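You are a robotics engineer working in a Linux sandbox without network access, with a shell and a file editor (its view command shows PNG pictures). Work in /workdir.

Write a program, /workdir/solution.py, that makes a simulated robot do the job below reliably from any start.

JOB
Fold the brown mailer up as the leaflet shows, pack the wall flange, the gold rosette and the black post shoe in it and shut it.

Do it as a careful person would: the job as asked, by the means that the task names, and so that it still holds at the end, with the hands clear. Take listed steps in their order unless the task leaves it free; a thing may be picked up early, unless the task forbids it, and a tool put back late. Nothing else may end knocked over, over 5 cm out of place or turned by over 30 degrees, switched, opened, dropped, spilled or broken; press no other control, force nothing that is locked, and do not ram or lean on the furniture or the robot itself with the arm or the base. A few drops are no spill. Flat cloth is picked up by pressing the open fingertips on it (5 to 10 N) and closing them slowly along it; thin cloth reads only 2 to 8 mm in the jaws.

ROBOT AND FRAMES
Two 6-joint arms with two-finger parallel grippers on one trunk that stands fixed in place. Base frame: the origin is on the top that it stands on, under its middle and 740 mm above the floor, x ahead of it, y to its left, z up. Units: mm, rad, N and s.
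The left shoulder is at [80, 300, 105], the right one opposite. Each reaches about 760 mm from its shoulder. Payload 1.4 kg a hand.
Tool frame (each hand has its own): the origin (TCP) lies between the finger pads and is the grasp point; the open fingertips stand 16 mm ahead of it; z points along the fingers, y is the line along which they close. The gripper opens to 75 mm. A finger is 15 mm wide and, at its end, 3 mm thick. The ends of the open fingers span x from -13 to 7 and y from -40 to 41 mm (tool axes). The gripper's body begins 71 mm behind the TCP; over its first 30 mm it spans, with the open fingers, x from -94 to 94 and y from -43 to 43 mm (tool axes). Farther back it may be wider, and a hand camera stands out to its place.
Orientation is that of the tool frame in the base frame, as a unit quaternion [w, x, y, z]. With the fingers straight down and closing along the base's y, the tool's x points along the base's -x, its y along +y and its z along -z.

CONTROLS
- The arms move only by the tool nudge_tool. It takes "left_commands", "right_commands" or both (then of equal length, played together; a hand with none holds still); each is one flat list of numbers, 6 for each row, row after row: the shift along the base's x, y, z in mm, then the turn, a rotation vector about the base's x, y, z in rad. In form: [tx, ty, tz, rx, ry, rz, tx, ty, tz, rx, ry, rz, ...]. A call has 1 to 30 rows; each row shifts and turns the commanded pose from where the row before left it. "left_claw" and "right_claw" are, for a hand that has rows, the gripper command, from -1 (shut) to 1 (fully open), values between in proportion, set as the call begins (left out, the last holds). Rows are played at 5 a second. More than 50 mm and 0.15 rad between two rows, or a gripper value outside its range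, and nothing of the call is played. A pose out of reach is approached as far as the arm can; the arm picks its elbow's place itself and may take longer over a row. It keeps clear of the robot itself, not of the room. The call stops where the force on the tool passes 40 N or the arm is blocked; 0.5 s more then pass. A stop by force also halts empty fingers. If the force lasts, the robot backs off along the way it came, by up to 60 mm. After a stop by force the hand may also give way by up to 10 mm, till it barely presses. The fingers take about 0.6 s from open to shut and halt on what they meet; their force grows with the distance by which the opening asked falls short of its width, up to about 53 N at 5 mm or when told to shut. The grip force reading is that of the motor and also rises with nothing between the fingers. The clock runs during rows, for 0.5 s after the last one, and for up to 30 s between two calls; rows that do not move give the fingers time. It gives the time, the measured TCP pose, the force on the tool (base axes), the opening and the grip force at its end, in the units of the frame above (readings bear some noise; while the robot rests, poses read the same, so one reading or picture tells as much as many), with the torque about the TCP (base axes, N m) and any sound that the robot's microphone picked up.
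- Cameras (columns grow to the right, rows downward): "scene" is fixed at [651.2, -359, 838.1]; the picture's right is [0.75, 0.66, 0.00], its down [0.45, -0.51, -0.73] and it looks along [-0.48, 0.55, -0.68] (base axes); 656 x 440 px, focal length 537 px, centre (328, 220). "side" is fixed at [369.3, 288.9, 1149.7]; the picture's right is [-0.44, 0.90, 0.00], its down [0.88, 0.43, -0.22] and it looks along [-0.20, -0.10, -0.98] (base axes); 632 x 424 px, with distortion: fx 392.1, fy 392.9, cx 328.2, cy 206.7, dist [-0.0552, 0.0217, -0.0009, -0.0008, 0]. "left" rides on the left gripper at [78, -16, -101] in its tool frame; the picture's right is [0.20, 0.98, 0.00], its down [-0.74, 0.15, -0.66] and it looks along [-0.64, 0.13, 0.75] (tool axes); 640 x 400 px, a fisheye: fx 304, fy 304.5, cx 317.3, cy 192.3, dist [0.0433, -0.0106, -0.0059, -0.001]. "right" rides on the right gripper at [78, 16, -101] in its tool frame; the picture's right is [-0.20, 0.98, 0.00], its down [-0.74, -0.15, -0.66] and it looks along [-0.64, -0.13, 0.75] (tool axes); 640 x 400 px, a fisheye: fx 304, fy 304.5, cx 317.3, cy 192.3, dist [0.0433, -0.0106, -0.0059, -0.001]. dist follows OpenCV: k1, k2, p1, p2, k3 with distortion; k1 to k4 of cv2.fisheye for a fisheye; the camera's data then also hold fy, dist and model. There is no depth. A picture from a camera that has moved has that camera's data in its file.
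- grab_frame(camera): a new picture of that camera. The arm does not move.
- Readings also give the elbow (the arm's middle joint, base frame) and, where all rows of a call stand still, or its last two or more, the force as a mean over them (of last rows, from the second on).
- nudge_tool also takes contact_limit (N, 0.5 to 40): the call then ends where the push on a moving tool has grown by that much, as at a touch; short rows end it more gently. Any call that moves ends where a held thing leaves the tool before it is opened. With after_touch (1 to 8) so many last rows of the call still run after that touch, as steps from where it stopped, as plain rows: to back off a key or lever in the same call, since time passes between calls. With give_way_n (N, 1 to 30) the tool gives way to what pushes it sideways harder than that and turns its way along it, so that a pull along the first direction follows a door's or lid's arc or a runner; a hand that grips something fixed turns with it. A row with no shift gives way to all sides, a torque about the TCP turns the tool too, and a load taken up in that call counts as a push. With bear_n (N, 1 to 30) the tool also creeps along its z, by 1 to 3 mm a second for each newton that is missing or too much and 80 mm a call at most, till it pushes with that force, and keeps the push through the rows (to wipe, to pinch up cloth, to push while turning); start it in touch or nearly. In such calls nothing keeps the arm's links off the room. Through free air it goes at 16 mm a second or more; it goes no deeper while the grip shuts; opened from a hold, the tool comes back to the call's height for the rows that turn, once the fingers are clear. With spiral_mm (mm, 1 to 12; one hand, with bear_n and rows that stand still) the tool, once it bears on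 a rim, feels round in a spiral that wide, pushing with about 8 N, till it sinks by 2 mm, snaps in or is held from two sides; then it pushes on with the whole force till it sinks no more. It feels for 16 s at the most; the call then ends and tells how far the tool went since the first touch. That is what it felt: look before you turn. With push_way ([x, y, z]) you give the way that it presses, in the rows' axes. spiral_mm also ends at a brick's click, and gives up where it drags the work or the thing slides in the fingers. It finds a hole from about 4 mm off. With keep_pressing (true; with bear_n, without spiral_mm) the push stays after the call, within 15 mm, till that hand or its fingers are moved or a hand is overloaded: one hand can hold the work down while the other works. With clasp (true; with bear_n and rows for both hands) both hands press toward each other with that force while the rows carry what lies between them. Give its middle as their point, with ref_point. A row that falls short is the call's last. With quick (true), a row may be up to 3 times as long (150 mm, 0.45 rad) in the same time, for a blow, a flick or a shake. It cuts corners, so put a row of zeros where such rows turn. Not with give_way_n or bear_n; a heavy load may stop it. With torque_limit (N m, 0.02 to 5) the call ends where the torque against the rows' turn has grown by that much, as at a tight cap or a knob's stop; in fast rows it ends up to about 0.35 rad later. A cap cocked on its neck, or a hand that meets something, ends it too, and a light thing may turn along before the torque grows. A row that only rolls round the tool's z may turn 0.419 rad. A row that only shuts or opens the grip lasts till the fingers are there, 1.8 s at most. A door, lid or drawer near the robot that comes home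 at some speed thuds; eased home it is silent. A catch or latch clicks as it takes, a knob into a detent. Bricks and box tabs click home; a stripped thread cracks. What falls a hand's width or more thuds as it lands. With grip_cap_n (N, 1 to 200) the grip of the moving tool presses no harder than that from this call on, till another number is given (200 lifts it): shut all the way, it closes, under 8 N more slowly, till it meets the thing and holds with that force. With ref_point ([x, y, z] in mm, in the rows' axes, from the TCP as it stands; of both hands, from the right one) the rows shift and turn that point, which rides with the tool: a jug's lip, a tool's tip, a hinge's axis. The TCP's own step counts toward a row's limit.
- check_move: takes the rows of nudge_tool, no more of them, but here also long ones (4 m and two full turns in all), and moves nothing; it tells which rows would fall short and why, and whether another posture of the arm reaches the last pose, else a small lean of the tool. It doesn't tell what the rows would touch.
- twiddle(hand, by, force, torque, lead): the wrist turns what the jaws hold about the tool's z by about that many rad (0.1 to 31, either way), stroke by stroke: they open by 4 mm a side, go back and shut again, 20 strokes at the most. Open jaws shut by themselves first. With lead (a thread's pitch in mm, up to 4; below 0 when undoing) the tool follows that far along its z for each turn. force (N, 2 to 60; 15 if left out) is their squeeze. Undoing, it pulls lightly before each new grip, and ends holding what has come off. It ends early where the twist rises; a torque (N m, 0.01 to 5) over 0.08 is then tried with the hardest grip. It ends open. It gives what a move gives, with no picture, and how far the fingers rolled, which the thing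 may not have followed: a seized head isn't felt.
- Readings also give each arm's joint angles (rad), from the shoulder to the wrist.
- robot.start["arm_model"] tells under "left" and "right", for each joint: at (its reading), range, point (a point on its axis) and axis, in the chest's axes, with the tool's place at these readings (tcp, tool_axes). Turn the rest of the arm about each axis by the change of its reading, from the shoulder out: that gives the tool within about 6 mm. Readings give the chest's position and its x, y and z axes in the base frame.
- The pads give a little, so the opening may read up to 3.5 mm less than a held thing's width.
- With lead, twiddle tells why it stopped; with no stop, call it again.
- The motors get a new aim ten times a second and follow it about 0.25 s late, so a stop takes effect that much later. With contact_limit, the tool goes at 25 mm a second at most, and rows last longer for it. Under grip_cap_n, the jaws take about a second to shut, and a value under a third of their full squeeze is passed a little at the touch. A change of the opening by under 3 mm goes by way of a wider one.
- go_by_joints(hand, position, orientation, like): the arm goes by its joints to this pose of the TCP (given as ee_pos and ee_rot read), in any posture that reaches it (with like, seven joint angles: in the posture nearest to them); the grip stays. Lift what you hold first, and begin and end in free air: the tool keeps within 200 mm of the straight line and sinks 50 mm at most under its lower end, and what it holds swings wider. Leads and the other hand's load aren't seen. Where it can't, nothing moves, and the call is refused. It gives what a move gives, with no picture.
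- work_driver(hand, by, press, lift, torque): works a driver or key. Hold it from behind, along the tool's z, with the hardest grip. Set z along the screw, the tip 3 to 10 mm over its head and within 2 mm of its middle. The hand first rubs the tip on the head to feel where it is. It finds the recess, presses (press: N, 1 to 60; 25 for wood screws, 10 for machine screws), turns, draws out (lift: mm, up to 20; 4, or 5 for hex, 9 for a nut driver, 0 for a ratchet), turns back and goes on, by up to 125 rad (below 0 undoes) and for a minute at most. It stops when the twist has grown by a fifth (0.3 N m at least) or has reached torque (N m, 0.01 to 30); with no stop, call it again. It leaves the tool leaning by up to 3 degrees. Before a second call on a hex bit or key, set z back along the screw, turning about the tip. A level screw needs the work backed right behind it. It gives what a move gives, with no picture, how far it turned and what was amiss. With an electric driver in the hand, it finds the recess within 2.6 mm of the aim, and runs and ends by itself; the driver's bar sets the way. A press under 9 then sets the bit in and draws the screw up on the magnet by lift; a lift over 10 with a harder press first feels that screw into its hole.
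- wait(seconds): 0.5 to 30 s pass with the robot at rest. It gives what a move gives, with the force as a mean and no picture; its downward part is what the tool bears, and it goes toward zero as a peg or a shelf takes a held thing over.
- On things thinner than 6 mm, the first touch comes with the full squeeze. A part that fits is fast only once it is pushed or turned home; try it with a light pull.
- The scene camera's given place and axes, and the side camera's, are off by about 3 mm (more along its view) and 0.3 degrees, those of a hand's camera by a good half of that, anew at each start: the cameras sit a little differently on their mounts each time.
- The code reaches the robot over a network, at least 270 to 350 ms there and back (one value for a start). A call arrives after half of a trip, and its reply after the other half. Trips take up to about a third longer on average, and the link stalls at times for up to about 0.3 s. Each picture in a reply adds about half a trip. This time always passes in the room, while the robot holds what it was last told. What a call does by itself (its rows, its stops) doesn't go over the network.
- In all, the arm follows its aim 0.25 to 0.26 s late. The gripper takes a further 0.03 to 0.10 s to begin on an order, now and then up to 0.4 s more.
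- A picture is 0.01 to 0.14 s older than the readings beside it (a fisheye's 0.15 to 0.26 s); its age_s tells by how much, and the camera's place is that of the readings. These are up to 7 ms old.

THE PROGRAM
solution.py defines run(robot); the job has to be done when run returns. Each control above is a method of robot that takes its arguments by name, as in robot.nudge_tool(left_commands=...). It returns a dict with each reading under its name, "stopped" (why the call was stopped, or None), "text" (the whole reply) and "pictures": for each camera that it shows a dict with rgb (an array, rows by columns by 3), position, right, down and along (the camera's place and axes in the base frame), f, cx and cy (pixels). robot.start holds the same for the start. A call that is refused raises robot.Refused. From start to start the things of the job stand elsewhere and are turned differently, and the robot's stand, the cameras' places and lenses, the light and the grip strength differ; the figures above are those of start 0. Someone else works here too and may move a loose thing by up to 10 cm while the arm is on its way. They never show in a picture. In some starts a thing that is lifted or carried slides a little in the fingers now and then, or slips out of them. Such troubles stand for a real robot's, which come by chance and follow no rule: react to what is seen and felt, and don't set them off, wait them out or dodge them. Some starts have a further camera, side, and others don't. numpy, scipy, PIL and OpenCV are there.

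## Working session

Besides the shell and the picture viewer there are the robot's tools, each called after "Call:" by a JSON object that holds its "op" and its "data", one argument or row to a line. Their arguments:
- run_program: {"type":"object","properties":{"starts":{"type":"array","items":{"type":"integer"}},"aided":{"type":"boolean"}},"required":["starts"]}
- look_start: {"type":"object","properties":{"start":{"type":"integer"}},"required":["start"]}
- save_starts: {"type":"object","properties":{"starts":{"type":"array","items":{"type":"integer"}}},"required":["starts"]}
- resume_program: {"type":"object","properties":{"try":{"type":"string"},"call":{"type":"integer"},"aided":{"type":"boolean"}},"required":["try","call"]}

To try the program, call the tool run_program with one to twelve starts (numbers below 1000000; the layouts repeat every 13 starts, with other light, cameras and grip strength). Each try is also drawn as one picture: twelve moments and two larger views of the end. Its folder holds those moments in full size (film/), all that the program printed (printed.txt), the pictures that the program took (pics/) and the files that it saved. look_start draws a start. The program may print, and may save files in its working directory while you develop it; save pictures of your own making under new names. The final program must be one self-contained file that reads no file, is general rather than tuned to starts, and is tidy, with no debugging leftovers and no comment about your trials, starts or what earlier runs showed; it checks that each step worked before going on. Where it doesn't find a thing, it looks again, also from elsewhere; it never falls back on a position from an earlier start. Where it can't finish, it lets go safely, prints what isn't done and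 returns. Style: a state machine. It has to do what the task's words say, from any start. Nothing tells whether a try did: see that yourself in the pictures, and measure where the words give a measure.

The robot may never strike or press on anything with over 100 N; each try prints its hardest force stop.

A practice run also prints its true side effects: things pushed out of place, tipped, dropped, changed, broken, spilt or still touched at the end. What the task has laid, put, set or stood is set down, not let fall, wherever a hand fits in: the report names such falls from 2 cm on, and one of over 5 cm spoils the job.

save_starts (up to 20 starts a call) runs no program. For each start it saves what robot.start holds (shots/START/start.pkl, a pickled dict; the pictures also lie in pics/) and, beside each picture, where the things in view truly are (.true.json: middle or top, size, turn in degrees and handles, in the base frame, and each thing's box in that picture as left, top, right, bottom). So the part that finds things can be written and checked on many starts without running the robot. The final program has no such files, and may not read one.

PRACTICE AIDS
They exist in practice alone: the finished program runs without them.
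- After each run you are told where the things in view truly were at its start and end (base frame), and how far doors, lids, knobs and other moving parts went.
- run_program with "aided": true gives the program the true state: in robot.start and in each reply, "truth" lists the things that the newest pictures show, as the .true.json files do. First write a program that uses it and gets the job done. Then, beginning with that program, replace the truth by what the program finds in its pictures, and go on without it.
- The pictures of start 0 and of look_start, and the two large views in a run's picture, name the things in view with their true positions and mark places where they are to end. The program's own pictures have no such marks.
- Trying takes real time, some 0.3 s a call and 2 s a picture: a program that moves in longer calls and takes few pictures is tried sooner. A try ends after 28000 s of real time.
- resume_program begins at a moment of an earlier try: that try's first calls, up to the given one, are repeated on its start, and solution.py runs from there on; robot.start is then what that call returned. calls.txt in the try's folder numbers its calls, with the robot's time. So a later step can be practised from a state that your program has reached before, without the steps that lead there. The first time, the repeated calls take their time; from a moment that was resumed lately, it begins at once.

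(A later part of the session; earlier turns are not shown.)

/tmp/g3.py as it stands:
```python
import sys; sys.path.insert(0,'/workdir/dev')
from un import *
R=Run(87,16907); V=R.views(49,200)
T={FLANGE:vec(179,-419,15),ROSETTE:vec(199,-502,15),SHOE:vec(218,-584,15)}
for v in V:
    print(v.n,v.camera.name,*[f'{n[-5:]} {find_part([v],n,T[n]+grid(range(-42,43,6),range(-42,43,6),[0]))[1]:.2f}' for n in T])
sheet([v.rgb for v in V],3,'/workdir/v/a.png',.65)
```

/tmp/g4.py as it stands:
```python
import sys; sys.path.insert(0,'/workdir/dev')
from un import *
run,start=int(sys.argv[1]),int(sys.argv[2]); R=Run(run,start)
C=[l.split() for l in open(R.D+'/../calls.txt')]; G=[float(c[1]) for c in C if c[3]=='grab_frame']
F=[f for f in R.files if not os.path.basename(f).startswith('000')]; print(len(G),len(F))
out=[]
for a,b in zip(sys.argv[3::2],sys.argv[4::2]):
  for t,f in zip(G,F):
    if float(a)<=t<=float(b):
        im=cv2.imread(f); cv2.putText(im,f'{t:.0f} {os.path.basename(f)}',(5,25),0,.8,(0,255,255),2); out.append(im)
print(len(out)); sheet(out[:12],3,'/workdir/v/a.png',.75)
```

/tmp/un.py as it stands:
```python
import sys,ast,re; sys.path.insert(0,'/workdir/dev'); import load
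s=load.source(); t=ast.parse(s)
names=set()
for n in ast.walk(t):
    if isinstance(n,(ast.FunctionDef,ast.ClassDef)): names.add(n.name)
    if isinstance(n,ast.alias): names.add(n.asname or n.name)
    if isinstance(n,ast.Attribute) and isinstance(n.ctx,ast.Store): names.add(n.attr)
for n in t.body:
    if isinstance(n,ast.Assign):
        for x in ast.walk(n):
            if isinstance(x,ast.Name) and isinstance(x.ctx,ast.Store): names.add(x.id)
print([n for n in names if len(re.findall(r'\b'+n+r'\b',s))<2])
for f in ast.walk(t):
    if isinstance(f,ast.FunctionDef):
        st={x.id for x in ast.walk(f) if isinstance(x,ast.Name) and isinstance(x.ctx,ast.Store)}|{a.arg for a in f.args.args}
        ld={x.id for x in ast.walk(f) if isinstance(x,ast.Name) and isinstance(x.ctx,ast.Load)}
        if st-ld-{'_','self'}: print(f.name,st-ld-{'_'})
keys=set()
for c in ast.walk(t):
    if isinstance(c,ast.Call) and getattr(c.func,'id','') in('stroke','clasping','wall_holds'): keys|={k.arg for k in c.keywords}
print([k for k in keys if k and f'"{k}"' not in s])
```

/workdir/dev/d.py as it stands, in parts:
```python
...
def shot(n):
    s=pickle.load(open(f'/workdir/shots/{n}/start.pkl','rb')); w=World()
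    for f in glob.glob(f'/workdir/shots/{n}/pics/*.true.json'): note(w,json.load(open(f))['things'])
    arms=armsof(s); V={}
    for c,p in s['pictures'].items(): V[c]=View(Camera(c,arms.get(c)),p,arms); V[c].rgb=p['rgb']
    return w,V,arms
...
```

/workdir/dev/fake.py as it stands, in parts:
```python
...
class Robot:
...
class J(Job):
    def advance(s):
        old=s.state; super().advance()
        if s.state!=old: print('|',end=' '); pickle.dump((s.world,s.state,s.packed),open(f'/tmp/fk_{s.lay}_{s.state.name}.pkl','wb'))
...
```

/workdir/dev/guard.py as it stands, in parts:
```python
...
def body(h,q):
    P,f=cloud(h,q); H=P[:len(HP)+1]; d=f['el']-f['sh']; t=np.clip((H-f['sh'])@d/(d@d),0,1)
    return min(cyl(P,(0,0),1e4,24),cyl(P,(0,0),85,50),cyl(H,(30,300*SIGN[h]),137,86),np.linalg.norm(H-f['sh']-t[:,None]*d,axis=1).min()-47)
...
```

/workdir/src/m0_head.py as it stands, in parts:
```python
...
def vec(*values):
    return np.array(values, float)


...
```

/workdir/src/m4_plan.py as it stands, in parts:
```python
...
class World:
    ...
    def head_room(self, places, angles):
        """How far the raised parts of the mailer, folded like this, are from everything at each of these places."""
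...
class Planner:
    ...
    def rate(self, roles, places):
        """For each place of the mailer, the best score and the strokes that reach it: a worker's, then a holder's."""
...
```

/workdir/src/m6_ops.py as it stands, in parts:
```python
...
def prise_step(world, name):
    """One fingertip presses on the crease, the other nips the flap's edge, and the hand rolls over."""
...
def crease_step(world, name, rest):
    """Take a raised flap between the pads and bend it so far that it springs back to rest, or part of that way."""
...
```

```bash
cd /workdir; sed -n 420,640p src/m6_ops.py; cat /tmp/t1.py; cat dev/un.py | head -60
```

```text
    body, hand = job.body, way.hand
    clasp(job, way)
    poses = job.world.pose @ way.poses
    legs = [[Push(pose, -press * EZ) for pose in blend(a, b, 3)]
            for a, b, press in zip(poses[1:], poses[2:], way.how["press"][2:])]
    body.move(hand, *legs[0], *legs[1])
    body.grip({hand: 0}, 16)
    body.move(hand, *legs[2], *legs[3], legs[3][-1], step=15)
    job.world.angles.update({way.how["name"]: 90, "back": UPRIGHT})


def raise_back_wall(job, way):
    """The crease takes more set the longer it is held, and needs all of it to carry the lid."""
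    swing_back_wall(job, way)
    job.body.move(way.hand, Push(job.world.pose @ way.poses[-1], -18 * EZ), step=15)
    job.body.wait(28)
    job.body.squeeze(way.hand)
    ease_back_wall(job, way)
    let_go(job, way.hand)


def ease_back_wall(job, way):
    """Lead the wall back to where it rests: let go, it would snap back and tip the mailer over."""
    lead(job, way.hand, way.how["name"], way.how["hold"], {"back": 49}, press=2)


# ---------------------------------------------------------------------------------- side walls

def side_hand(s, x, z, lean, tilt, opening):
    """The hand across a side wall with its inner fingertip at x, z; it leans out and tilts to the front."""
    up, across = vec(s * sin(lean), 0, cos(lean)), vec(s * cos(lean), 0, -sin(lean))
    return hand_at(vec(s * x, np.interp(x, (160, 220), (16, 38)), z) + opening / 2 * across, up, -EY, tilt)


def roll_in_step(world, s):
    """Scoop the flap up with shut fingers, open them across it and fold the inner wall down between them;
    then squeeze its tabs over the base and press them into their slots with the palm."""
    upright, tilt = world.having({"back": 87}), 40
    scoop = world.angles["outer", s] < 25

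    def rolled(outer, slope):
        return {**upright, ("outer", s): outer, ("top", s): (slope - outer) / 2, ("inner", s): (slope - outer) / 2}

    ways = []
    for hand, low, high, early in itertools.product(HANDS, (45, 30), (45, 35, 25), (0, 15, 30) if scoop else (0,)):
        # (x, z, lean, tilt, opening) of the hand; (outer wall, inner wall's slope) that go with it
        course = [((268, 50, low, early, 0), (0, 20)), ((252, 6, low, early, 0), (0, 20)),
                  ((233, 7, low, early, 0), (0, 20)), ((222, 42, low, early, 0), (4, 42)),
                  ((199, 78, (low + high) / 2, (early + tilt) / 2, 0), (17, 62)), ((162, 99, high, tilt, 0), (40, 86)),
                  ((118, 108, high, tilt, 68), (66, 108))]
        if not scoop:
            course = [((x, z, high, tilt, 75), (55, 160)) for x, z in ((140, 135), (118, 100))]
        course += [((82, 98, high, tilt, 68), (89, 128)), ((52, 72, 26, tilt, 62), (89, 185)),
                   ((58, 40, 17, tilt, 50), (89, 222)), ((73, 28, 8, tilt, 30), (89, 245)), ((90, 27, 1, tilt, 9), (90, 270))]
        keys = [(side_hand(s, *at), at[4], rolled(*angles)) for at, angles in course]
        keys.append((side_hand(s, 82, 27, 4, tilt, 30) @ shift((0, 0, -70)), 30, keys[-1][2]))
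        ways.append(stroke(hand, keys, side_wall(s), (90 - low - high) / 6, s=s, openings=[key[1] for key in keys]))
    if is_locked(world.angles, -s):
        holds = wall_holds(world, -s)
    else:
        holds = back_wall_ways(world, (-s,), (90,), ((36, 50), (33, 55)), 8)
    return Step("roll in a side wall", roll_in, [ways, holds], [{**upright, ("outer", s): a} for a in (15, 45)])


def roll_in(job, way, holder):
    """The long walls must stand within a few degrees of upright: else their ears hold the wall's top up."""
    body, world, hand, s, openings = job.body, job.world, way.hand, way.how["s"], way.how["openings"]
    if "name" in holder.how:
        lead(job, holder.hand, holder.how["name"], clasp(job, holder), {"back": 88.5}, press=6)
        job.undo.append(partial(ease_back_wall, job, holder))
        job.eyes.tracker.loosen({"back": 4, "lid": 3, holder.how["name"]: 3})
    else:
        hold_down(job, holder)
    poses, clicks = approach(job, way, openings[0], slice(-1)), body.clicks
    legs = zip(openings[1:], [blend(a, b, 4) for a, b in zip(poses, poses[1:-1])])
    for opening, alike in itertools.groupby(legs, key=lambda leg: leg[0]):
        body.move(hand, *[pose for _, leg in alike for pose in leg], opening=opening * (opening > 10), step=20, grip_cap_n=60)
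    for _ in range(4):
        if body.arms[hand].opening > 10.5:
            body.grip({hand: body.arms[hand].opening + 4})
            body.grip({hand: 0})
    astride, locked = poses[-2], press_home(body, hand, poses[-2], clicks)
    if locked:
        world.angles.update(dict.fromkeys(side_wall(s), 90.0), back=85.0)
        job.undo = [partial(withdraw, job, h) for h in (holder.hand, hand)]
    body.play({hand: [body.aim_for(hand, raised(astride, -9))]}, step=20)
    body.grip({hand: 30})
    back_off(job, hand, poses[-1] @ shift((0, 0, 75)), poses[-1])
    if not locked:
        world.angles.update({("outer", s): 52.0, ("top", s): 40.0, ("inner", s): 70.0})
        raise Setback("the tabs did not click home")
    release(job, holder)


def press_home(body, hand, astride, clicks):
    """Bear on the wall's top with the palm while the pads lightly keep its tabs over their slots, then let it slip down.

    Tells whether the tabs have clicked since there were so many clicks."""
    force = 33.0

    def press(opening=None):
        aim = body.aim_for(hand, Push(raised(astride, -10), -force * EZ, (13, 0, -87)))
        body.play({hand: [aim] * 5}, opening and {hand: opening}, step=10)
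        return force + (-4 if body.reply["stopped"] else np.clip(34 - norm(body.arms[hand].force), -3, 4))

    for grip in (10, 10, 16):
        body.move(hand, *[raised(astride, -3)] * 3, opening=15)
        body.grip({hand: 0}, grip)
        for opening in (None, None, None, 12.5):
            if body.clicks < clicks + 2:
                force = press(opening)
        if body.clicks >= clicks + 2:
            break
    press(14)
    return body.clicks > clicks


def hold_down(job, holder):
    job.body.move(holder.hand, Push(job.world.pose @ take_hold(job, holder), -10 * EZ))


def release(job, holder):
    """Take the load off a holding hand before it lets go."""
    job.body.play({holder.hand: [job.body.arms[holder.hand].q]})
    let_go(job, holder.hand, holder.how["opening"])


def flap_steps(world):
    """The steps that may come next in folding up the front wall and the back ears."""
    angles, steps = world.angles, []
    flaps = [name for name in ("front", ("back ear", 1), ("back ear", -1)) if angles[name] < 79]
    for name in flaps[:1] if "front" in flaps and sliding_holds(world) else flaps:
        onward = dict(outcome=world.having({name: 88.0}), station=LID_STATION)
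        if angles[name] < 42:
            steps.append(replace(prise_step(world, name), **onward))
        if angles[name] > 12:
            steps.append(replace(crease_step(world, name, 93 if name == "front" else 91), **onward))
    return steps


def ear_steps(world):
    """The steps that may come next in folding in the front ears and lifting the side flaps' ends off the table."""
    angles, sides = world.angles, [s for s in (1, -1) if not is_locked(world.angles, s)]
    if angles["front"] < 79 and all(angles["front ear", s] < 25 for s in (1, -1)):
        return [crease_step(world, "front", 93)]
    flat = [s for s in sides if flap_angle(angles, ("inner", s)) < 9]
    return ([front_ear_step(world, s, 90) for s in sides if angles["front ear", s] < 80]
            + [prise_step(world, ("inner", s)) for s in flat if angles["front ear", -s] >= 80])


# ------------------------------------------------------------------------------------- packing

def round_part(heading, tilt):
    """The hand round a part that stands on the origin."""
    return hand_at(vec(0, 0, 2.5 + 7.5 * sin(abs(tilt))), EZ, vec(cos(heading), sin(heading), 0), tilt)


def best_pick(planner, name, hand, tilt):
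    """The score and the poses, in the base frame, of the best way for this hand to take a part from where it lies."""
    world, ways = planner.world, []
    for heading in range(0, 360, 15):
        pose = shift(world.parts[name]) @ round_part(heading, tilt)
        centres, radii = hand_spheres(hand, 75)
        centres = carry(pose, centres)
        gaps = [cylinder_gap(centres, at, PARTS[other].width / 2, at[2] + PARTS[other].height) - radii
                for other, at in world.parts.items() if other != name]
        gap = min(np.min(gaps, initial=AMPLE), card_gap(world.angles, carry(inverse(world.pose), centres), radii))
        ways.append(Stroke(hand, np.array([raised(pose, 55), pose]), min(AMPLE, 8 + gap), dict(part=name)))
    scores, chosen = planner.rate([ways], np.zeros((1, 3)))
    return scores[0], chosen[0] and chosen[0][0].poses


def pack_step(planner, name):
    """Beside a side wall the hand leans inwards to fit, and the part comes down on its inner edge first."""
    world, part, ways = planner.world, PARTS[name], []
    x, y = part.berth
    leaning = shift((x, y, CARD)) @ turn(EY, -15 * np.sign(x), (-np.sign(x) * part.width / 2, 0, 0))
    for tilt in 29 + 0.62 * y + np.arange(-9, 4, 3):
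        hands = [hand for hand in HANDS if best_pick(planner, name, hand, tilt)[0] > 5]
        for hand, skew in itertools.product(hands, (-8, 0, 8)):
            pose = leaning @ round_part(skew - 90, tilt)
            keys = [(shift(offset) @ pose, part.width + 6, world.angles)
                    for offset in ((0, -0.7 * (y + 15), 90), (0, 0, 40), (0, 0, 0))]
            ways.append(stroke(hand, keys, ("base",), part=name, tilt=tilt))
    return Step(f"pack the {name}", pack, [ways], [world.angles])


def pack(job, way):
    body, hand, name = job.body, way.hand, way.how["part"]
    pick_up(job, hand, name, way.how["tilt"])
    poses = approach(job, way, 75)
    check_load(job, hand, name)
    body.move(hand, poses[1], raised(poses[2], 8), step=25)
    body.move(hand, poses[2], raised(poses[2], -3), step=6)
    check_load(job, hand, name)
    body.arms[hand].loaded = False
    job.world.parts[name] = carry(job.world.pose, vec(*PARTS[name].berth, CARD)[None])[0]
    body.grip({hand: PARTS[name].width + 6})
    body.move(hand, raised(poses[2], 10), poses[1], poses[0], step=25)


def pick_up(job, hand, name, tilt):
    body, world, planned = job.body, job.world, job.world.parts[name]
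    poses = best_pick(body.planner, name, hand, tilt)[1]
    if poses is None:
        raise Lost(name)
    job.latest = (hand, poses[-1])
    body.travel(hand, poses[0], 75)
    job.eyes.confirm_part(hand, name)
    over, around = shift(world.parts[name] - planned) @ poses
    job.put_back = partial(put_back, job, hand, name, around)
    job.undo.append(job.put_back)
    body.move(hand, over, raised(around, 20), step=20)
    height = body.touch_down(hand, raised(around, -3)) - 3
    if height > 5:
        raise Setback(f"a fingertip has landed on the {name}")
    body.move(hand, raised(around, height + 1))
    body.grip({hand: 0}, 20)
    body.squeeze(hand, 45)
    check_load(job, hand, name)
    body.arms[hand].loaded = True
import sys; sys.path.insert(0,'/workdir/dev')
from fake import *
import fake
for lay in (8,11):
    T=shot(lay)[0]
    for k in (13,26,39):
        if len(T.parts)<3:
            try: T.parts.update(shot(lay+k)[0].parts)
            except Exception: pass
    fake.TRUE=T; fake.DP=vec(0,0,0)
    r=Robot(); j=J(r); j.lay=lay; j.advance(); j.advance(); w=j.world
    dist=room_wanted(w,j.workplace)
    print(lay,w.board[:2,3].round(),w.board[:2,1].round(2),j.workplace,dist)
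    if dist>=40:
        for far in (dist-30,dist,dist+30):
            later=replace(w,board=w.board@shift(far*EY))
            for step in (board_step(w,far),board_step(later,-far)):
                print('  ',far,[f"{x.hand[0]}{x.merit:.0f}/{j.body.planner.margins(x,w.place[None])[0][0]:.0f}" for x in step.roles[0] if x.hand==RIGHT])
"""views from the pictures of an unaided run"""
from r1 import *
import json
from PIL import Image
def loadpic(f):
    p=json.load(open(f[:-4]+'.json')); p['rgb']=np.array(Image.open(f).convert('RGB')); return p
def campose(p): return frame(Rotation.from_matrix(np.stack([p[k] for k in('right','down','along')],1)).as_matrix(),p['position'])
class Run:
    def __init__(s,run,start):
        s.D=f'/workdir/runs/{run:03d}_start{start}/pics'; s.files=sorted(glob.glob(s.D+'/*.png'),key=lambda f:int(os.path.basename(f).split('_')[0]))
        st=pickle.load(open('/workdir/shots/0/start.pkl','rb')); A=armsof(st); s.arms={h:Arm(h) for h in HANDS}
        s.mount={h:inverse(forward(h,A[h].q).pose)@campose(st['pictures'][h]) for h in HANDS}
        s.rest={h:backward(h,hand_at(vec(60,300*SIGN[h],150)+300*vec(cos(28),SIGN[h]*sin(28),0),EZ,-vec(cos(28),SIGN[h]*sin(28),0),25))[0] for h in HANDS}
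        s.cams={n:Camera(n,s.arms.get(n)) for n in('left','right','scene','side')}
    def view(s,f):
        n,name=os.path.basename(f)[:-4].split('_'); p=loadpic(f)
        for h in HANDS: s.arms[h].q=s.rest[h]
        if name in HANDS: s.arms[name].q=backward(name,campose(p)@inverse(s.mount[name]))[0]
        v=View(s.cams[name],p,s.arms); v.rgb=p['rgb']; v.n=int(n); return v
    def views(s,a,b): return [s.view(f) for f in s.files if a<=int(os.path.basename(f).split('_')[0])<=b]
```

View /workdir/runs/090_start19500/film.png

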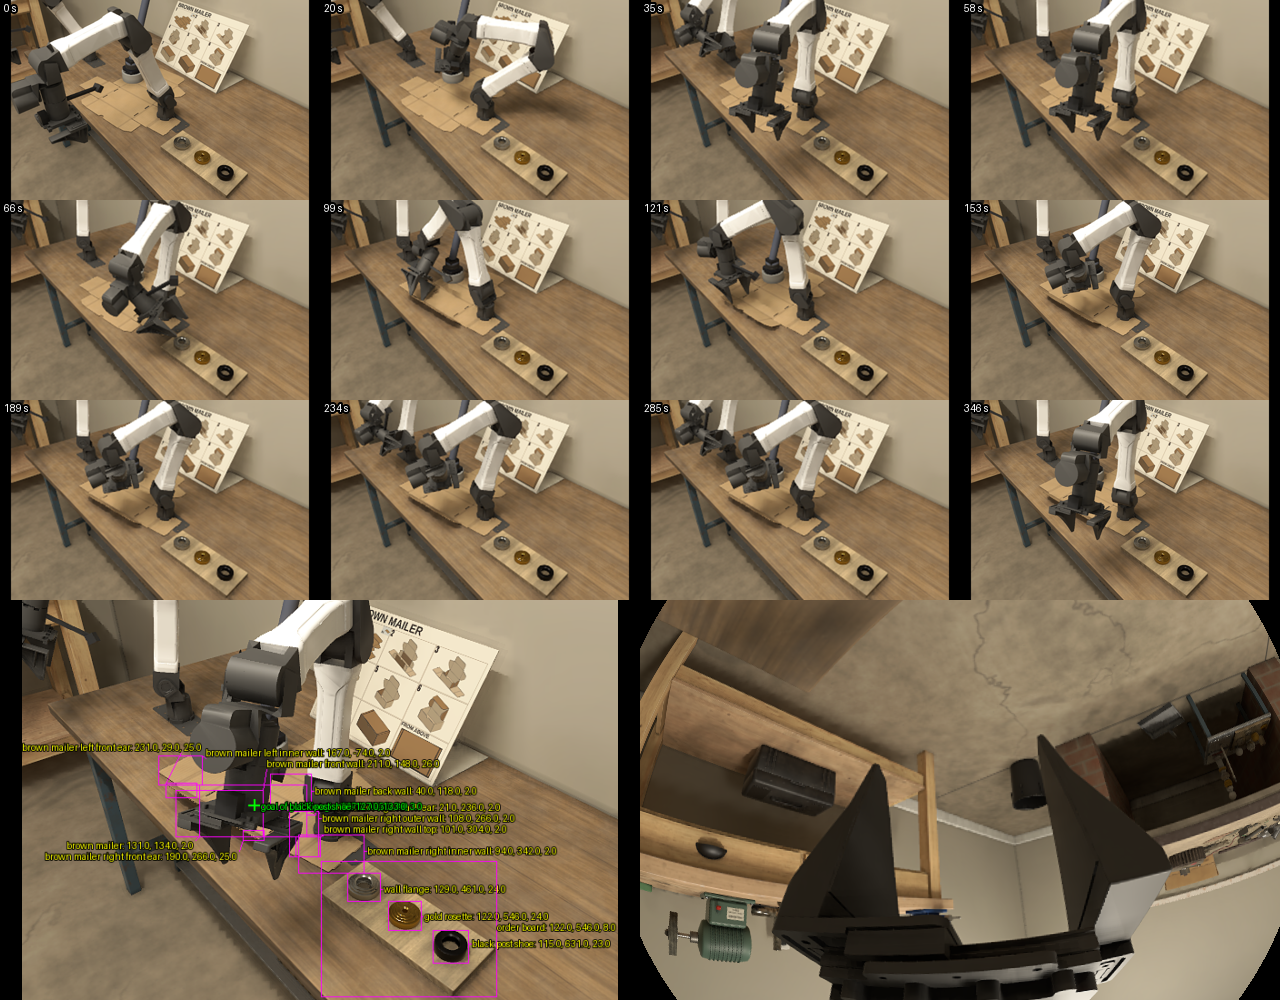

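```bash
cd /workdir; sed -n 1,200p dev/fake.py; cat R; cat B; ls bak | tail; diff <(cat bak/090/m4_plan.py 2>/dev/null || cat bak/090/src/m4_plan.py) src/m4_plan.py
```

```text
"""offline run of the state machine on a perfect kinematic robot"""
from d import *
import d
START=pickle.load(open('/workdir/shots/0/start.pkl','rb'))
class Robot:
    class Refused(Exception): pass
    def __init__(s):
        s.start=START; s.T={}; s.w={h:75. for h in HANDS}; s.n=0; s.t=0
        for h in HANDS:
            w,x,y,z=START[h+'_ee_rot']; s.T[h]=frame(Rotation.from_quat([x,y,z,w]).as_matrix(),START[h+'_ee_pos'])
    def reply(s):
        r=dict(time_s=s.t,stopped=None,text='',heard='click click')
        for h in HANDS:
            x,y,z,w=Rotation.from_matrix(s.T[h][:3,:3]).as_quat(); r.update({h+'_ee_rot':[w,x,y,z],h+'_ee_pos':s.T[h][:3,3].copy(),h+'_gripper_width':s.w[h],h+'_ft_force':[0,0,0],h+'_grip_force':50,h+'_joint angles':np.insert(backward(h,s.T[h]@TCP_TO_TIPS)[0],2,0)})
        return r
    def wait(s,seconds): s.n+=1; s.t+=seconds+.4; return s.reply()
    def check_move(s,**k): s.n+=1; s.t+=.4; return s.reply()
    def nudge_tool(s,**k):
        s.n+=1; f=sys._getframe(); L={}
        while f: L.setdefault(f.f_code.co_name,f.f_locals); f=f.f_back
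        for h in HANDS:
            if h+'_commands' in k:
                R=np.reshape(k[h+'_commands'],(-1,6)); assert len(R)<=30 and norm(R[:,:3]).max()<50 and norm(R[:,3:]).max()<.15
                for r in R: s.T[h]=frame(Rotation.from_rotvec(r[3:]).as_matrix()@s.T[h][:3,:3],s.T[h][:3,3]+r[:3])
            if h+'_claw' in k:
                s.w[h]=(k[h+'_claw']+1)*37.5
                if s.w[h]<1: s.w[h]=L['prise']['span'] if 'prise' in L else L['pinch']['thickness']-.7 if 'pinch' in L else PARTS[L['pick_up']['name']].width-1 if 'pick_up' in L else 9 if 'roll_in' in L else 2.3
        s.t+=.9+.2*len(R); return s.reply()
class FakeEyes(Eyes):
    def view(s,name): s.body.robot.t+=.6; v=View.__new__(View); v.camera=s.cameras[name]; v.q=v.camera.arm and v.camera.arm.q; return v
    def survey(s,with_hands):
        s.tracker=Tracker(s.world,list(s.cameras.values())); s.world.place=TRUE.place+DP
        for h in HANDS: s.body.park(h)
    def look(s,hands,ranges):
        if not s.view_of(hands[0],s.mailer_points()): print('[no vantage]',end='')
    def confirm(s,h): pass
    def confirm_part(s,h,n): pass
    def find_parts(s,names): s.world.parts.update({n:TRUE.parts[n] for n in names if n not in s.world.parts})
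    def sees_packed(s,h,n): return True
Job.report=lambda s,t:print(t) if 'setback' in t else 0
d.Eyes=FakeEyes; d.MOST_SETBACKS=0
def _rt(s,hand,goal,old=Planner.route):
    r=old(s,hand,goal); q=[s.arms[hand].q]+r; m=s.free_margin(hand,np.vstack([q[0]]+[along(a,b,np.arange(1,31)/30) for a,b in zip(q,q[1:])]))
    if m.min()<min(0,m[0]-4,m[-1]-4): print('[ROUTE',hand[0],f'{m[0]:.0f} {m.min():.0f} {m[-1]:.0f}]',end=' ')
    return r
Planner.route=_rt
class J(Job):
    def advance(s):
        old=s.state; super().advance()
        if s.state!=old: print('|',end=' '); pickle.dump((s.world,s.state,s.packed),open(f'/tmp/fk_{s.lay}_{s.state.name}.pkl','wb'))
    def attempt(s,run,ways,sweep=()):
        h=ways[0].how; p=s.body.planner; w=s.world
        if isinstance(run,partial): P=run.args[0][-1]; print(f"{ways[0].hand[0]}>({P[0]:.0f},{P[1]:.0f},{wrap(P[2]):.0f})",end=' ',flush=True)
        else: print(f"{run.__name__.replace('fold_','')[:6]}{short(h['name']) if 'name' in h else ''}:{''.join(x.hand[0] for x in ways)}{p.rate([[x] for x in ways],w.place[None])[0][0]:.0f}",end=' ',flush=True)
        super().attempt(run,ways,sweep)
def go(lay,dp=(0,0,0),stop=None):
    global TRUE,DP
    TRUE=shot(lay)[0]; DP=vec(*dp)
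    for k in range(3):
        if len(TRUE.parts)<3: TRUE.parts.update(shot(lay+13)[0].parts)
    r=Robot(); j=J(r); j.lay=lay; t=time.time(); print(lay,TRUE.place,end=' ')
    if os.environ.get('FROM'):
        j.advance(); w,j.state,j.packed=pickle.load(open(f"/tmp/fk_{lay}_{os.environ['FROM']}.pkl",'rb')); j.world.__dict__.update(w.__dict__)
    stop=stop or os.environ.get('TO')
    if stop:
        while j.state!=State[stop] and j.setbacks<1: j.advance()
    else: j.run()
    print(f'   calls {r.n} sim {r.t:.0f}s cpu {time.time()-t:.0f}s',flush=True); return j
if __name__=='__main__':
    for a in sys.argv[1:]: go(int(a))
#!/bin/bash
PYTHONPATH=/workdir/dev:$PYTHONPATH OMP_NUM_THREADS=1 OPENBLAS_NUM_THREADS=1 exec python3 "$@"
#!/bin/sh
cd /workdir; python3 -c "
import sys; sys.path.insert(0,'dev'); import load; open('solution.py','w').write(load.source())"; python3 -c "
import ast; ast.parse(open('/workdir/solution.py').read())"; wc /workdir/solution.py
0010
082
086
087
089pre
090
1950
2230
2300
```

```bash
cd /workdir; for d in $(ls -d runs/*_start* | grep -E '_start(0|13|1300|14300|15600|16900|19500|26|39)$' | tail -8); do echo == $d; head -12 $d/printed.txt | cut -c1-140; done; cat src/m5_eyes.py
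```

```text
== runs/078_start13
Traceback (most recent call last):
  File "solution.py", line 3, in run
    def run(robot): h3.main(robot,limit=600,resume={13:(77,453),3:(77,414)},hook=x1.hook)
                    ~~~~~~~^^^^^^^^^^^^^^^^^^^^^^^^^^^^^^^^^^^^^^^^^^^^^^^^^^^^^^^^^^^^^^
  File "/workdir/dev/h3.py", line 87, in main
    if 'arm_model' in robot.start: j=J(S)
                                     ~^^^
  File "/workdir/src/m7_job.py", line 31, in __init__
== runs/079_start13
Traceback (most recent call last):
  File "solution.py", line 3, in run
    def run(robot): h3.main(robot,limit=600,resume={13:(77,453),3:(77,414)},hook=x1.hook)
                    ~~~~~~~^^^^^^^^^^^^^^^^^^^^^^^^^^^^^^^^^^^^^^^^^^^^^^^^^^^^^^^^^^^^^^
  File "/workdir/dev/h3.py", line 89, in main
    f=resume[start]; f=glob.glob(f'/workdir/runs/{f[0]:03d}_*')[0]+f'/j{f[1]:03d}.pkl'; j=pickle.load(open(f,'rb')); j.body.robot=S; S.n=res
                                                                                                      ~~~~^^^^^^^^
FileNotFoundError: [Errno 2] No such file or directory: '/workdir/runs/077_start3/j453.pkl'
== runs/080_start13
== runs/081_start1300
== runs/082_start14300
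== runs/086_start15600
== runs/087_start16900
   70 s  prise up the front wall
  113 s  fold the front wall
  153 s  slide the mailer
  191 s  fold the front wall
  229 s  slide the mailer
  265 s  slide the mailer
  301 s  prise up the back ear
  349 s  fold the back ear
  388 s  fold the back ear
  431 s  prise up the back ear
  488 s  prise up the back ear
  536 s  fold the back ear
== runs/090_start19500
   67 s  prise up the front wall
  109 s  prise up the front wall
  152 s  prise up the front wall
  180 s  setback in folding up the front wall and the back ears: the fingertip missed the flap's edge
  206 s  setback in folding up the front wall and the back ears: there is no way to fold the front wall
  215 s  setback in folding up the front wall and the back ears: there is no way to fold the front wall
  224 s  setback in folding up the front wall and the back ears: there is no way to fold the front wall
  234 s  setback in folding up the front wall and the back ears: there is no way to fold the front wall
  244 s  setback in folding up the front wall and the back ears: there is no way to fold the front wall
  255 s  setback in folding up the front wall and the back ears: there is no way to fold the front wall
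  266 s  setback in folding up the front wall and the back ears: there is no way to fold the front wall
  277 s  setback in folding up the front wall and the back ears: there is no way to fold the front wall


# ------------------------------------------------------------------------------------- looking

ANYWHERE = grid(range(40, 300, 16), range(-330, 331, 16), range(0, 360, 6))        # places of the mailer
NEARBY = grid(range(-132, 133, 12), range(-132, 133, 12), range(-60, 61, 6))
TABLE_MIDDLE, TABLE_REACH = vec(180, 0, 0), (240, 760)
TOUR = grid((230, 20), (560, 280, -280, -560), [0])[[0, 4, 1, 3, 7, 2]]
SURE = 0.5      # a part that fits this well is taken to be there
FAINT = {ROSETTE: 0.27, SHOE: 0.3, FLANGE: 0.42}        # and this well, it may be there


class Eyes:
    """Takes pictures and brings the world up to date with them."""

    def __init__(self, body, world):
        self.body, self.world = body, world
        pictures = body.robot.start["pictures"]
        self.cameras = {name: Camera(name, body.arms.get(name)) for name in pictures}
        self.mounts = {hand: View(self.cameras[hand], pictures[hand], body.arms).mount for hand in HANDS}
        self.tracker = None

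    def view(self, name):
        return View(self.cameras[name], self.body.robot.grab_frame(camera=name)["pictures"][name], self.body.arms)

    def fixed_views(self):
        return [self.view(name) for name in self.cameras if name not in HANDS]

    def view_of(self, hand, points, unlike=(), steep=25):
        """Take the hand to where its camera sees these points well; returns the view from there in a list, if it got there."""
        others = [view.q for view in unlike if view.camera.name == hand]
        pose = self.body.planner.vantage(hand, self.mounts[hand], points, others, steep)
        if pose is not None:
            with suppress(Setback):
                self.body.travel(hand, pose, 75)
                self.body.wait(0.5)
                return [self.view(hand)]
        return []

    def mailer_points(self):
        return carry(self.world.pose, card_points(self.world.angles))

    def survey(self, with_hands):
        """Find the flat blank, and learn from it how the arms and cameras truly stand."""
        tracker = self.tracker = Tracker(self.world, list(self.cameras.values()))
        self.world.place = None
        views = self.fixed_views()
        for hand in HANDS if with_hands else ():
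            views += self.view_of(hand, TABLE_MIDDLE + 200 * RING)
            self.body.park(hand)
        self.world.place = TABLE_MIDDLE
        if not tracker.update(views, {}, ANYWHERE):
            self.world.place = None
            raise Setback("the mailer is not to be seen")
        for hand in HANDS:
            taken, fitted = [], 0
            for _ in range(5):
                for view in self.view_of(hand, self.mailer_points(), taken):
                    taken.append(view)
                    if not fitted:
                        tracker.align_wrist(view)
                    fitted += tracker.update([view], {})
            self.body.park(hand)
            if fitted < 3 or not tracker.update(self.fixed_views(), {}):
                raise Setback("the mailer did not lie still for the survey")

    def look(self, hands, ranges):
        """Find the mailer again after these hands have worked on it; ranges tell what has become of some of its hinges."""
        world, tracker, ranges = self.world, self.tracker, dict(ranges)

        def doubt(name):
            if name in ranges:
                return 10
            if name == "lid" and world.angles["back"] > 10:
                return 3
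            return 2 if abs(world.angles[name]) > 5 else 0.7

        tracker.loosen({name: doubt(name) for name in free_hinges(world.angles)})
        tracker.loosen({"place": (5, 5, 2.5), **{arm: Arm.drift for arm in self.body.arms.values()}})
        views, taken, found = [self.view(hand) for hand in hands], [], False
        for hand in (hands[0], hands[0], OTHER[hands[0]]):
            fresh = self.view_of(hand, self.mailer_points(), taken)
            views, taken = views + fresh + (self.fixed_views() if ranges or taken or not fresh else []), taken + fresh
            if tracker.update(views, ranges) or (not found and self.find_again(views + self.fixed_views(), ranges)):
                views, found = [], True
                if not ranges:
                    return
            ranges = {name: (low - 10, high + 10) for name, (low, high) in ranges.items()}
        if not found:
            raise Unseen("the mailer cannot be made out")

    def find_again(self, views, ranges):
        self.tracker.loosen({"place": (20, 20, 6)})
        return self.tracker.update(views, ranges, self.world.place + NEARBY)

    def confirm(self, hand):
        """A last look before a stroke, since the mailer may have been moved while the hand was on its way."""
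        tracker, angles, views = self.tracker, self.world.angles, [self.view(hand)]
        tracker.loosen({"place": (1.5, 1.5, 0.5), self.body.arms[hand]: Arm.drift})
        tracker.loosen({name: 1.0 for name in free_hinges(angles) if abs(angles[name]) > 5 or name == "lid"})
        if tracker.support(views)[0] < 40 or not tracker.update(views, {}):
            views += self.fixed_views()
            if tracker.support(views)[0] > 60 and not tracker.update(views, {}):
                raise Setback("the mailer is not where it was")

    def confirm_part(self, hand, name):
        """The same for a part."""
        planned = self.world.parts[name]
        spot, fit = find_part([self.view(hand)], name, planned + grid(range(-12, 13, 4), range(-12, 13, 4), [0]))
        self.world.parts[name] = spot
        if fit < SURE - 0.05 or norm(spot - planned) > 16:
            raise Lost(name)

    def find_parts(self, names):
        """Look for parts from close by: where they were, where the fixed cameras suggest, and then all over the table.

        What may be one of them is looked at again from elsewhere. The flange is told last, since the others are as
        round as it and it has no colour of its own."""
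        world, missing, taken = self.world, [name for name in (ROSETTE, SHOE, FLANGE) if name in names], []

        def search(views, name, centre, reach):
            return find_part(views, name, world.spots(centre, reach, set(world.parts) - set(missing)))

        def guesses():
            yield from [world.parts[name] for name in missing if name in world.parts]
            for _ in range(2):
                views = self.fixed_views()
                yield from [search(views, name, TABLE_MIDDLE, TABLE_REACH)[0] for name in missing]
                yield from TOUR

        def look_at(spot, radius):
            """Returns the spots at or near which parts that are still missing may be."""
            hand, faint, found = LEFT if spot[1] > 0 else RIGHT, [], []
            self.body.park(OTHER[hand])
            for view in self.view_of(hand, spot + radius * RING, taken, 55):
                taken.append(view)
                for name in list(missing):
                    at, fit = search([view], name, spot, 200)
                    if fit > SURE + 0.05 and (name != FLANGE or len(missing) == 1):
                        world.parts[name] = at
                        missing.remove(name)
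                        found.append(at)
                    elif fit > FAINT[name]:
                        faint.append(at)
            return faint + found if missing else []

        for guess in guesses():
            leads = look_at(guess, 120)
            for radius in (50, 80, 50):
                leads = leads and look_at(leads[0], radius)
            if not missing:
                return
        raise GiveUp("not to be found: the " + ", the ".join(missing))

    def sees_packed(self, hand, name):
        """Whether a part shows in the mailer."""
        world, views = self.world, [self.view(hand)]
        spots = world.spots(world.pose[:3, 3], 90, set(PARTS) - {name})
        spots = spots[world.holds(spots)]
        for tries in itertools.count():
            if find_part(views[-1:], name, spots)[1] > SURE - 0.05:
                return True
            if tries == 2:
                return False
            views += self.view_of(hand, spots[::20], views, 70)
```

```bash
cd /workdir; cat > /tmp/t2.py <<'E'
import sys; sys.path.insert(0,'/workdir/dev')
from fake import *
import fake
T=shot(0)[0]; print(T.place)
fake.TRUE=T; fake.DP=vec(0,0,0)
r=Robot(); j=J(r); j.lay=99; j.advance(); j.advance(); w=j.world; p=j.body.planner
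for place in (T.place,(131,134,100)):
  w.place=vec(*place)
  for a in (15,22,30,38,44,50,57):
    w.angles['front']=a
    out=[]
    for st in (prise_step(w,'front'),crease_step(w,'front',93)):
        room=[w.head_room(w.place[None],x)[0].round() for x in st.sweep]
        sc,ch=p.rate(st.roles,w.place[None])
        out.append((sc[0].round(1),room,ch[0] and {k:round(v) for k,v in ch[0][0].how.items() if k in('first','last','roll')}, ch[0] and ch[0][0].hand))
    print(place,a,out)
E
./R /tmp/t2.py; grep -n "def set_after" -A8 src/*.py; grep -n "def held_for" -A8 src/*.py
```

```text
[130. 130.  99.]
| | [130. 130.  99.] 15 [(np.float64(26.7), [np.float64(82.0), np.float64(53.0)], {'roll': 46}, 'left'), (np.float64(11.9), [np.float64(84.0), np.float64(49.0), np.float64(26.0), np.float64(-2.0)], {'first': 51, 'last': 108}, 'left')]
[130. 130.  99.] 22 [(np.float64(24.7), [np.float64(82.0), np.float64(53.0)], {'roll': 40}, 'left'), (np.float64(14.9), [np.float64(61.0), np.float64(49.0), np.float64(26.0), np.float64(-2.0)], {'first': 58, 'last': 108}, 'left')]
[130. 130.  99.] 30 [(np.float64(26.6), [np.float64(82.0), np.float64(53.0)], {'roll': 46}, 'left'), (np.float64(18.2), [np.float64(59.0), np.float64(49.0), np.float64(26.0), np.float64(-2.0)], {'first': 56, 'last': 108}, 'left')]
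[130. 130.  99.] 38 [(np.float64(26.6), [np.float64(82.0), np.float64(53.0)], {'roll': 46}, 'left'), (np.float64(18.2), [np.float64(57.0), np.float64(49.0), np.float64(26.0), np.float64(-2.0)], {'first': 64, 'last': 108}, 'left')]
[130. 130.  99.] 44 [(np.float64(26.5), [np.float64(82.0), np.float64(53.0)], {'roll': 46}, 'left'), (np.float64(20.3), [np.float64(55.0), np.float64(49.0), np.float64(26.0), np.float64(-2.0)], {'first': 70, 'last': 108}, 'left')]
[130. 130.  99.] 50 [(np.float64(24.9), [np.float64(82.0), np.float64(53.0)], {'roll': 46}, 'left'), (np.float64(20.6), [np.float64(53.0), np.float64(49.0), np.float64(26.0), np.float64(-2.0)], {'first': 76, 'last': 108}, 'left')]
[130. 130.  99.] 57 [(np.float64(22.4), [np.float64(82.0), np.float64(53.0)], {'roll': 46}, 'left'), (np.float64(0.0), [np.float64(50.0), np.float64(49.0), np.float64(26.0), np.float64(-2.0)], None, None)]
(131, 134, 100) 15 [(np.float64(26.7), [np.float64(80.0), np.float64(51.0)], {'roll': 46}, 'left'), (np.float64(12.0), [np.float64(82.0), np.float64(47.0), np.float64(24.0), np.float64(-5.0)], {'first': 51, 'last': 108}, 'left')]
(131, 134, 100) 22 [(np.float64(24.7), [np.float64(80.0), np.float64(51.0)], {'roll': 40}, 'left'), (np.float64(14.8), [np.float64(59.0), np.float64(47.0), np.float64(24.0), np.float64(-5.0)], {'first': 58, 'last': 108}, 'left')]
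(131, 134, 100) 30 [(np.float64(26.7), [np.float64(80.0), np.float64(51.0)], {'roll': 46}, 'left'), (np.float64(18.1), [np.float64(57.0), np.float64(47.0), np.float64(24.0), np.float64(-5.0)], {'first': 56, 'last': 108}, 'left')]
(131, 134, 100) 38 [(np.float64(26.6), [np.float64(80.0), np.float64(51.0)], {'roll': 46}, 'left'), (np.float64(18.1), [np.float64(55.0), np.float64(47.0), np.float64(24.0), np.float64(-5.0)], {'first': 64, 'last': 108}, 'left')]
(131, 134, 100) 44 [(np.float64(26.6), [np.float64(80.0), np.float64(51.0)], {'roll': 46}, 'left'), (np.float64(20.4), [np.float64(53.0), np.float64(47.0), np.float64(24.0), np.float64(-5.0)], {'first': 70, 'last': 108}, 'left')]
(131, 134, 100) 50 [(np.float64(26.6), [np.float64(80.0), np.float64(51.0)], {'roll': 46}, 'left'), (np.float64(20.6), [np.float64(51.0), np.float64(47.0), np.float64(24.0), np.float64(-5.0)], {'first': 76, 'last': 108}, 'left')]
(131, 134, 100) 57 [(np.float64(25.1), [np.float64(80.0), np.float64(51.0)], {'roll': 46}, 'left'), (np.float64(0.0), [np.float64(48.0), np.float64(47.0), np.float64(24.0), np.float64(-5.0)], None, None)]
src/m2_mailer.py:125:def set_after(held):
src/m2_mailer.py-126-    """The angle to which a crease springs back after being held at an angle."""
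src/m2_mailer.py-127-    return 0.63 * (held - 8)
src/m2_mailer.py-128-
src/m2_mailer.py-129-
src/m2_mailer.py-130-def held_for(rest):
src/m2_mailer.py-131-    return rest / 0.63 + 8
src/m2_mailer.py-132-
src/m2_mailer.py-133-
src/m2_mailer.py:130:def held_for(rest):
src/m2_mailer.py-131-    return rest / 0.63 + 8
src/m2_mailer.py-132-
src/m2_mailer.py-133-
src/m2_mailer.py-134-# --------------------------------------------------------------------------------------- parts
src/m2_mailer.py-135-
src/m2_mailer.py-136-@dataclass
src/m2_mailer.py-137-class Part:
src/m2_mailer.py-138-    """A round fitting whose outer wall is as high as rim."""
```

```bash
cd /workdir; ./R /tmp/g4.py 90 19500 85 200; grep -n . runs/090_start19500/calls.txt | awk '$2>75 && $2<185' | cut -c1-170 | head -90
```

```text
62 62
14
46:46 79.1 s nudge_tool
47:47 79.4 s grab_frame
48:48 80.0 s check_move
49:49 82.1 s nudge_tool
50:50 83.5 s nudge_tool
51:51 85.1 s nudge_tool
52:52 91.3 s nudge_tool
53:53 93.8 s nudge_tool
54:54 98.6 s wait
55:55 100.1 s nudge_tool
56:56 101.5 s nudge_tool
57:57 101.8 s grab_frame
58:58 107.3 s nudge_tool
59:59 108.6 s wait
60:60 108.9 s grab_frame
61:61 109.4 s grab_frame
62:62 109.8 s grab_frame
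63:63 121.4 s nudge_tool
64:64 121.8 s grab_frame
65:65 122.3 s check_move
66:66 124.4 s nudge_tool
67:67 125.8 s nudge_tool
68:68 127.4 s nudge_tool
69:69 133.7 s nudge_tool
70:70 136.4 s nudge_tool
71:71 141.2 s wait
72:72 142.6 s nudge_tool
73:73 144.1 s nudge_tool
74:74 144.4 s grab_frame
75:75 150.8 s nudge_tool
76:76 152.1 s wait
77:77 152.4 s grab_frame
78:78 152.9 s grab_frame
79:79 153.4 s grab_frame
80:80 166.2 s nudge_tool
81:81 166.6 s grab_frame
82:82 167.1 s check_move
83:83 169.2 s nudge_tool
84:84 170.6 s nudge_tool
85:85 172.2 s nudge_tool
86:86 178.1 s nudge_tool
87:87 179.8 s nudge_tool
88:88 180.9 s nudge_tool
89:89 182.3 s nudge_tool
90:90 183.9 s nudge_tool
91:91 184.2 s grab_frame
```

```bash
cd /workdir; cat > /tmp/s.py <<'E'
import sys,glob,cv2,numpy as np
run=sys.argv[1]; ims=[]
for d in sorted(glob.glob(f'/workdir/runs/{run}_start*')):
    f=sorted(glob.glob(d+'/film/*.png'))[-1]; im=cv2.imread(f); im=cv2.resize(im,(560,376),interpolation=cv2.INTER_AREA)
    cv2.putText(im,d.split('start')[-1],(5,25),0,.8,(0,255,255),2); ims.append(im)
while len(ims)%3: ims.append(0*ims[0])
cv2.imwrite('/workdir/v/ends.png',np.vstack([np.hstack(ims[i:i+3]) for i in range(0,len(ims),3)]))
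E
python3 /tmp/s.py 090; grep -n "crease_step" src/*.py
```

```text
src/m6_ops.py:149:def crease_step(world, name, rest):
src/m6_ops.py:556:            steps.append(replace(crease_step(world, name, 93 if name == "front" else 91), **onward))
src/m6_ops.py:564:        return [crease_step(world, "front", 93)]
```

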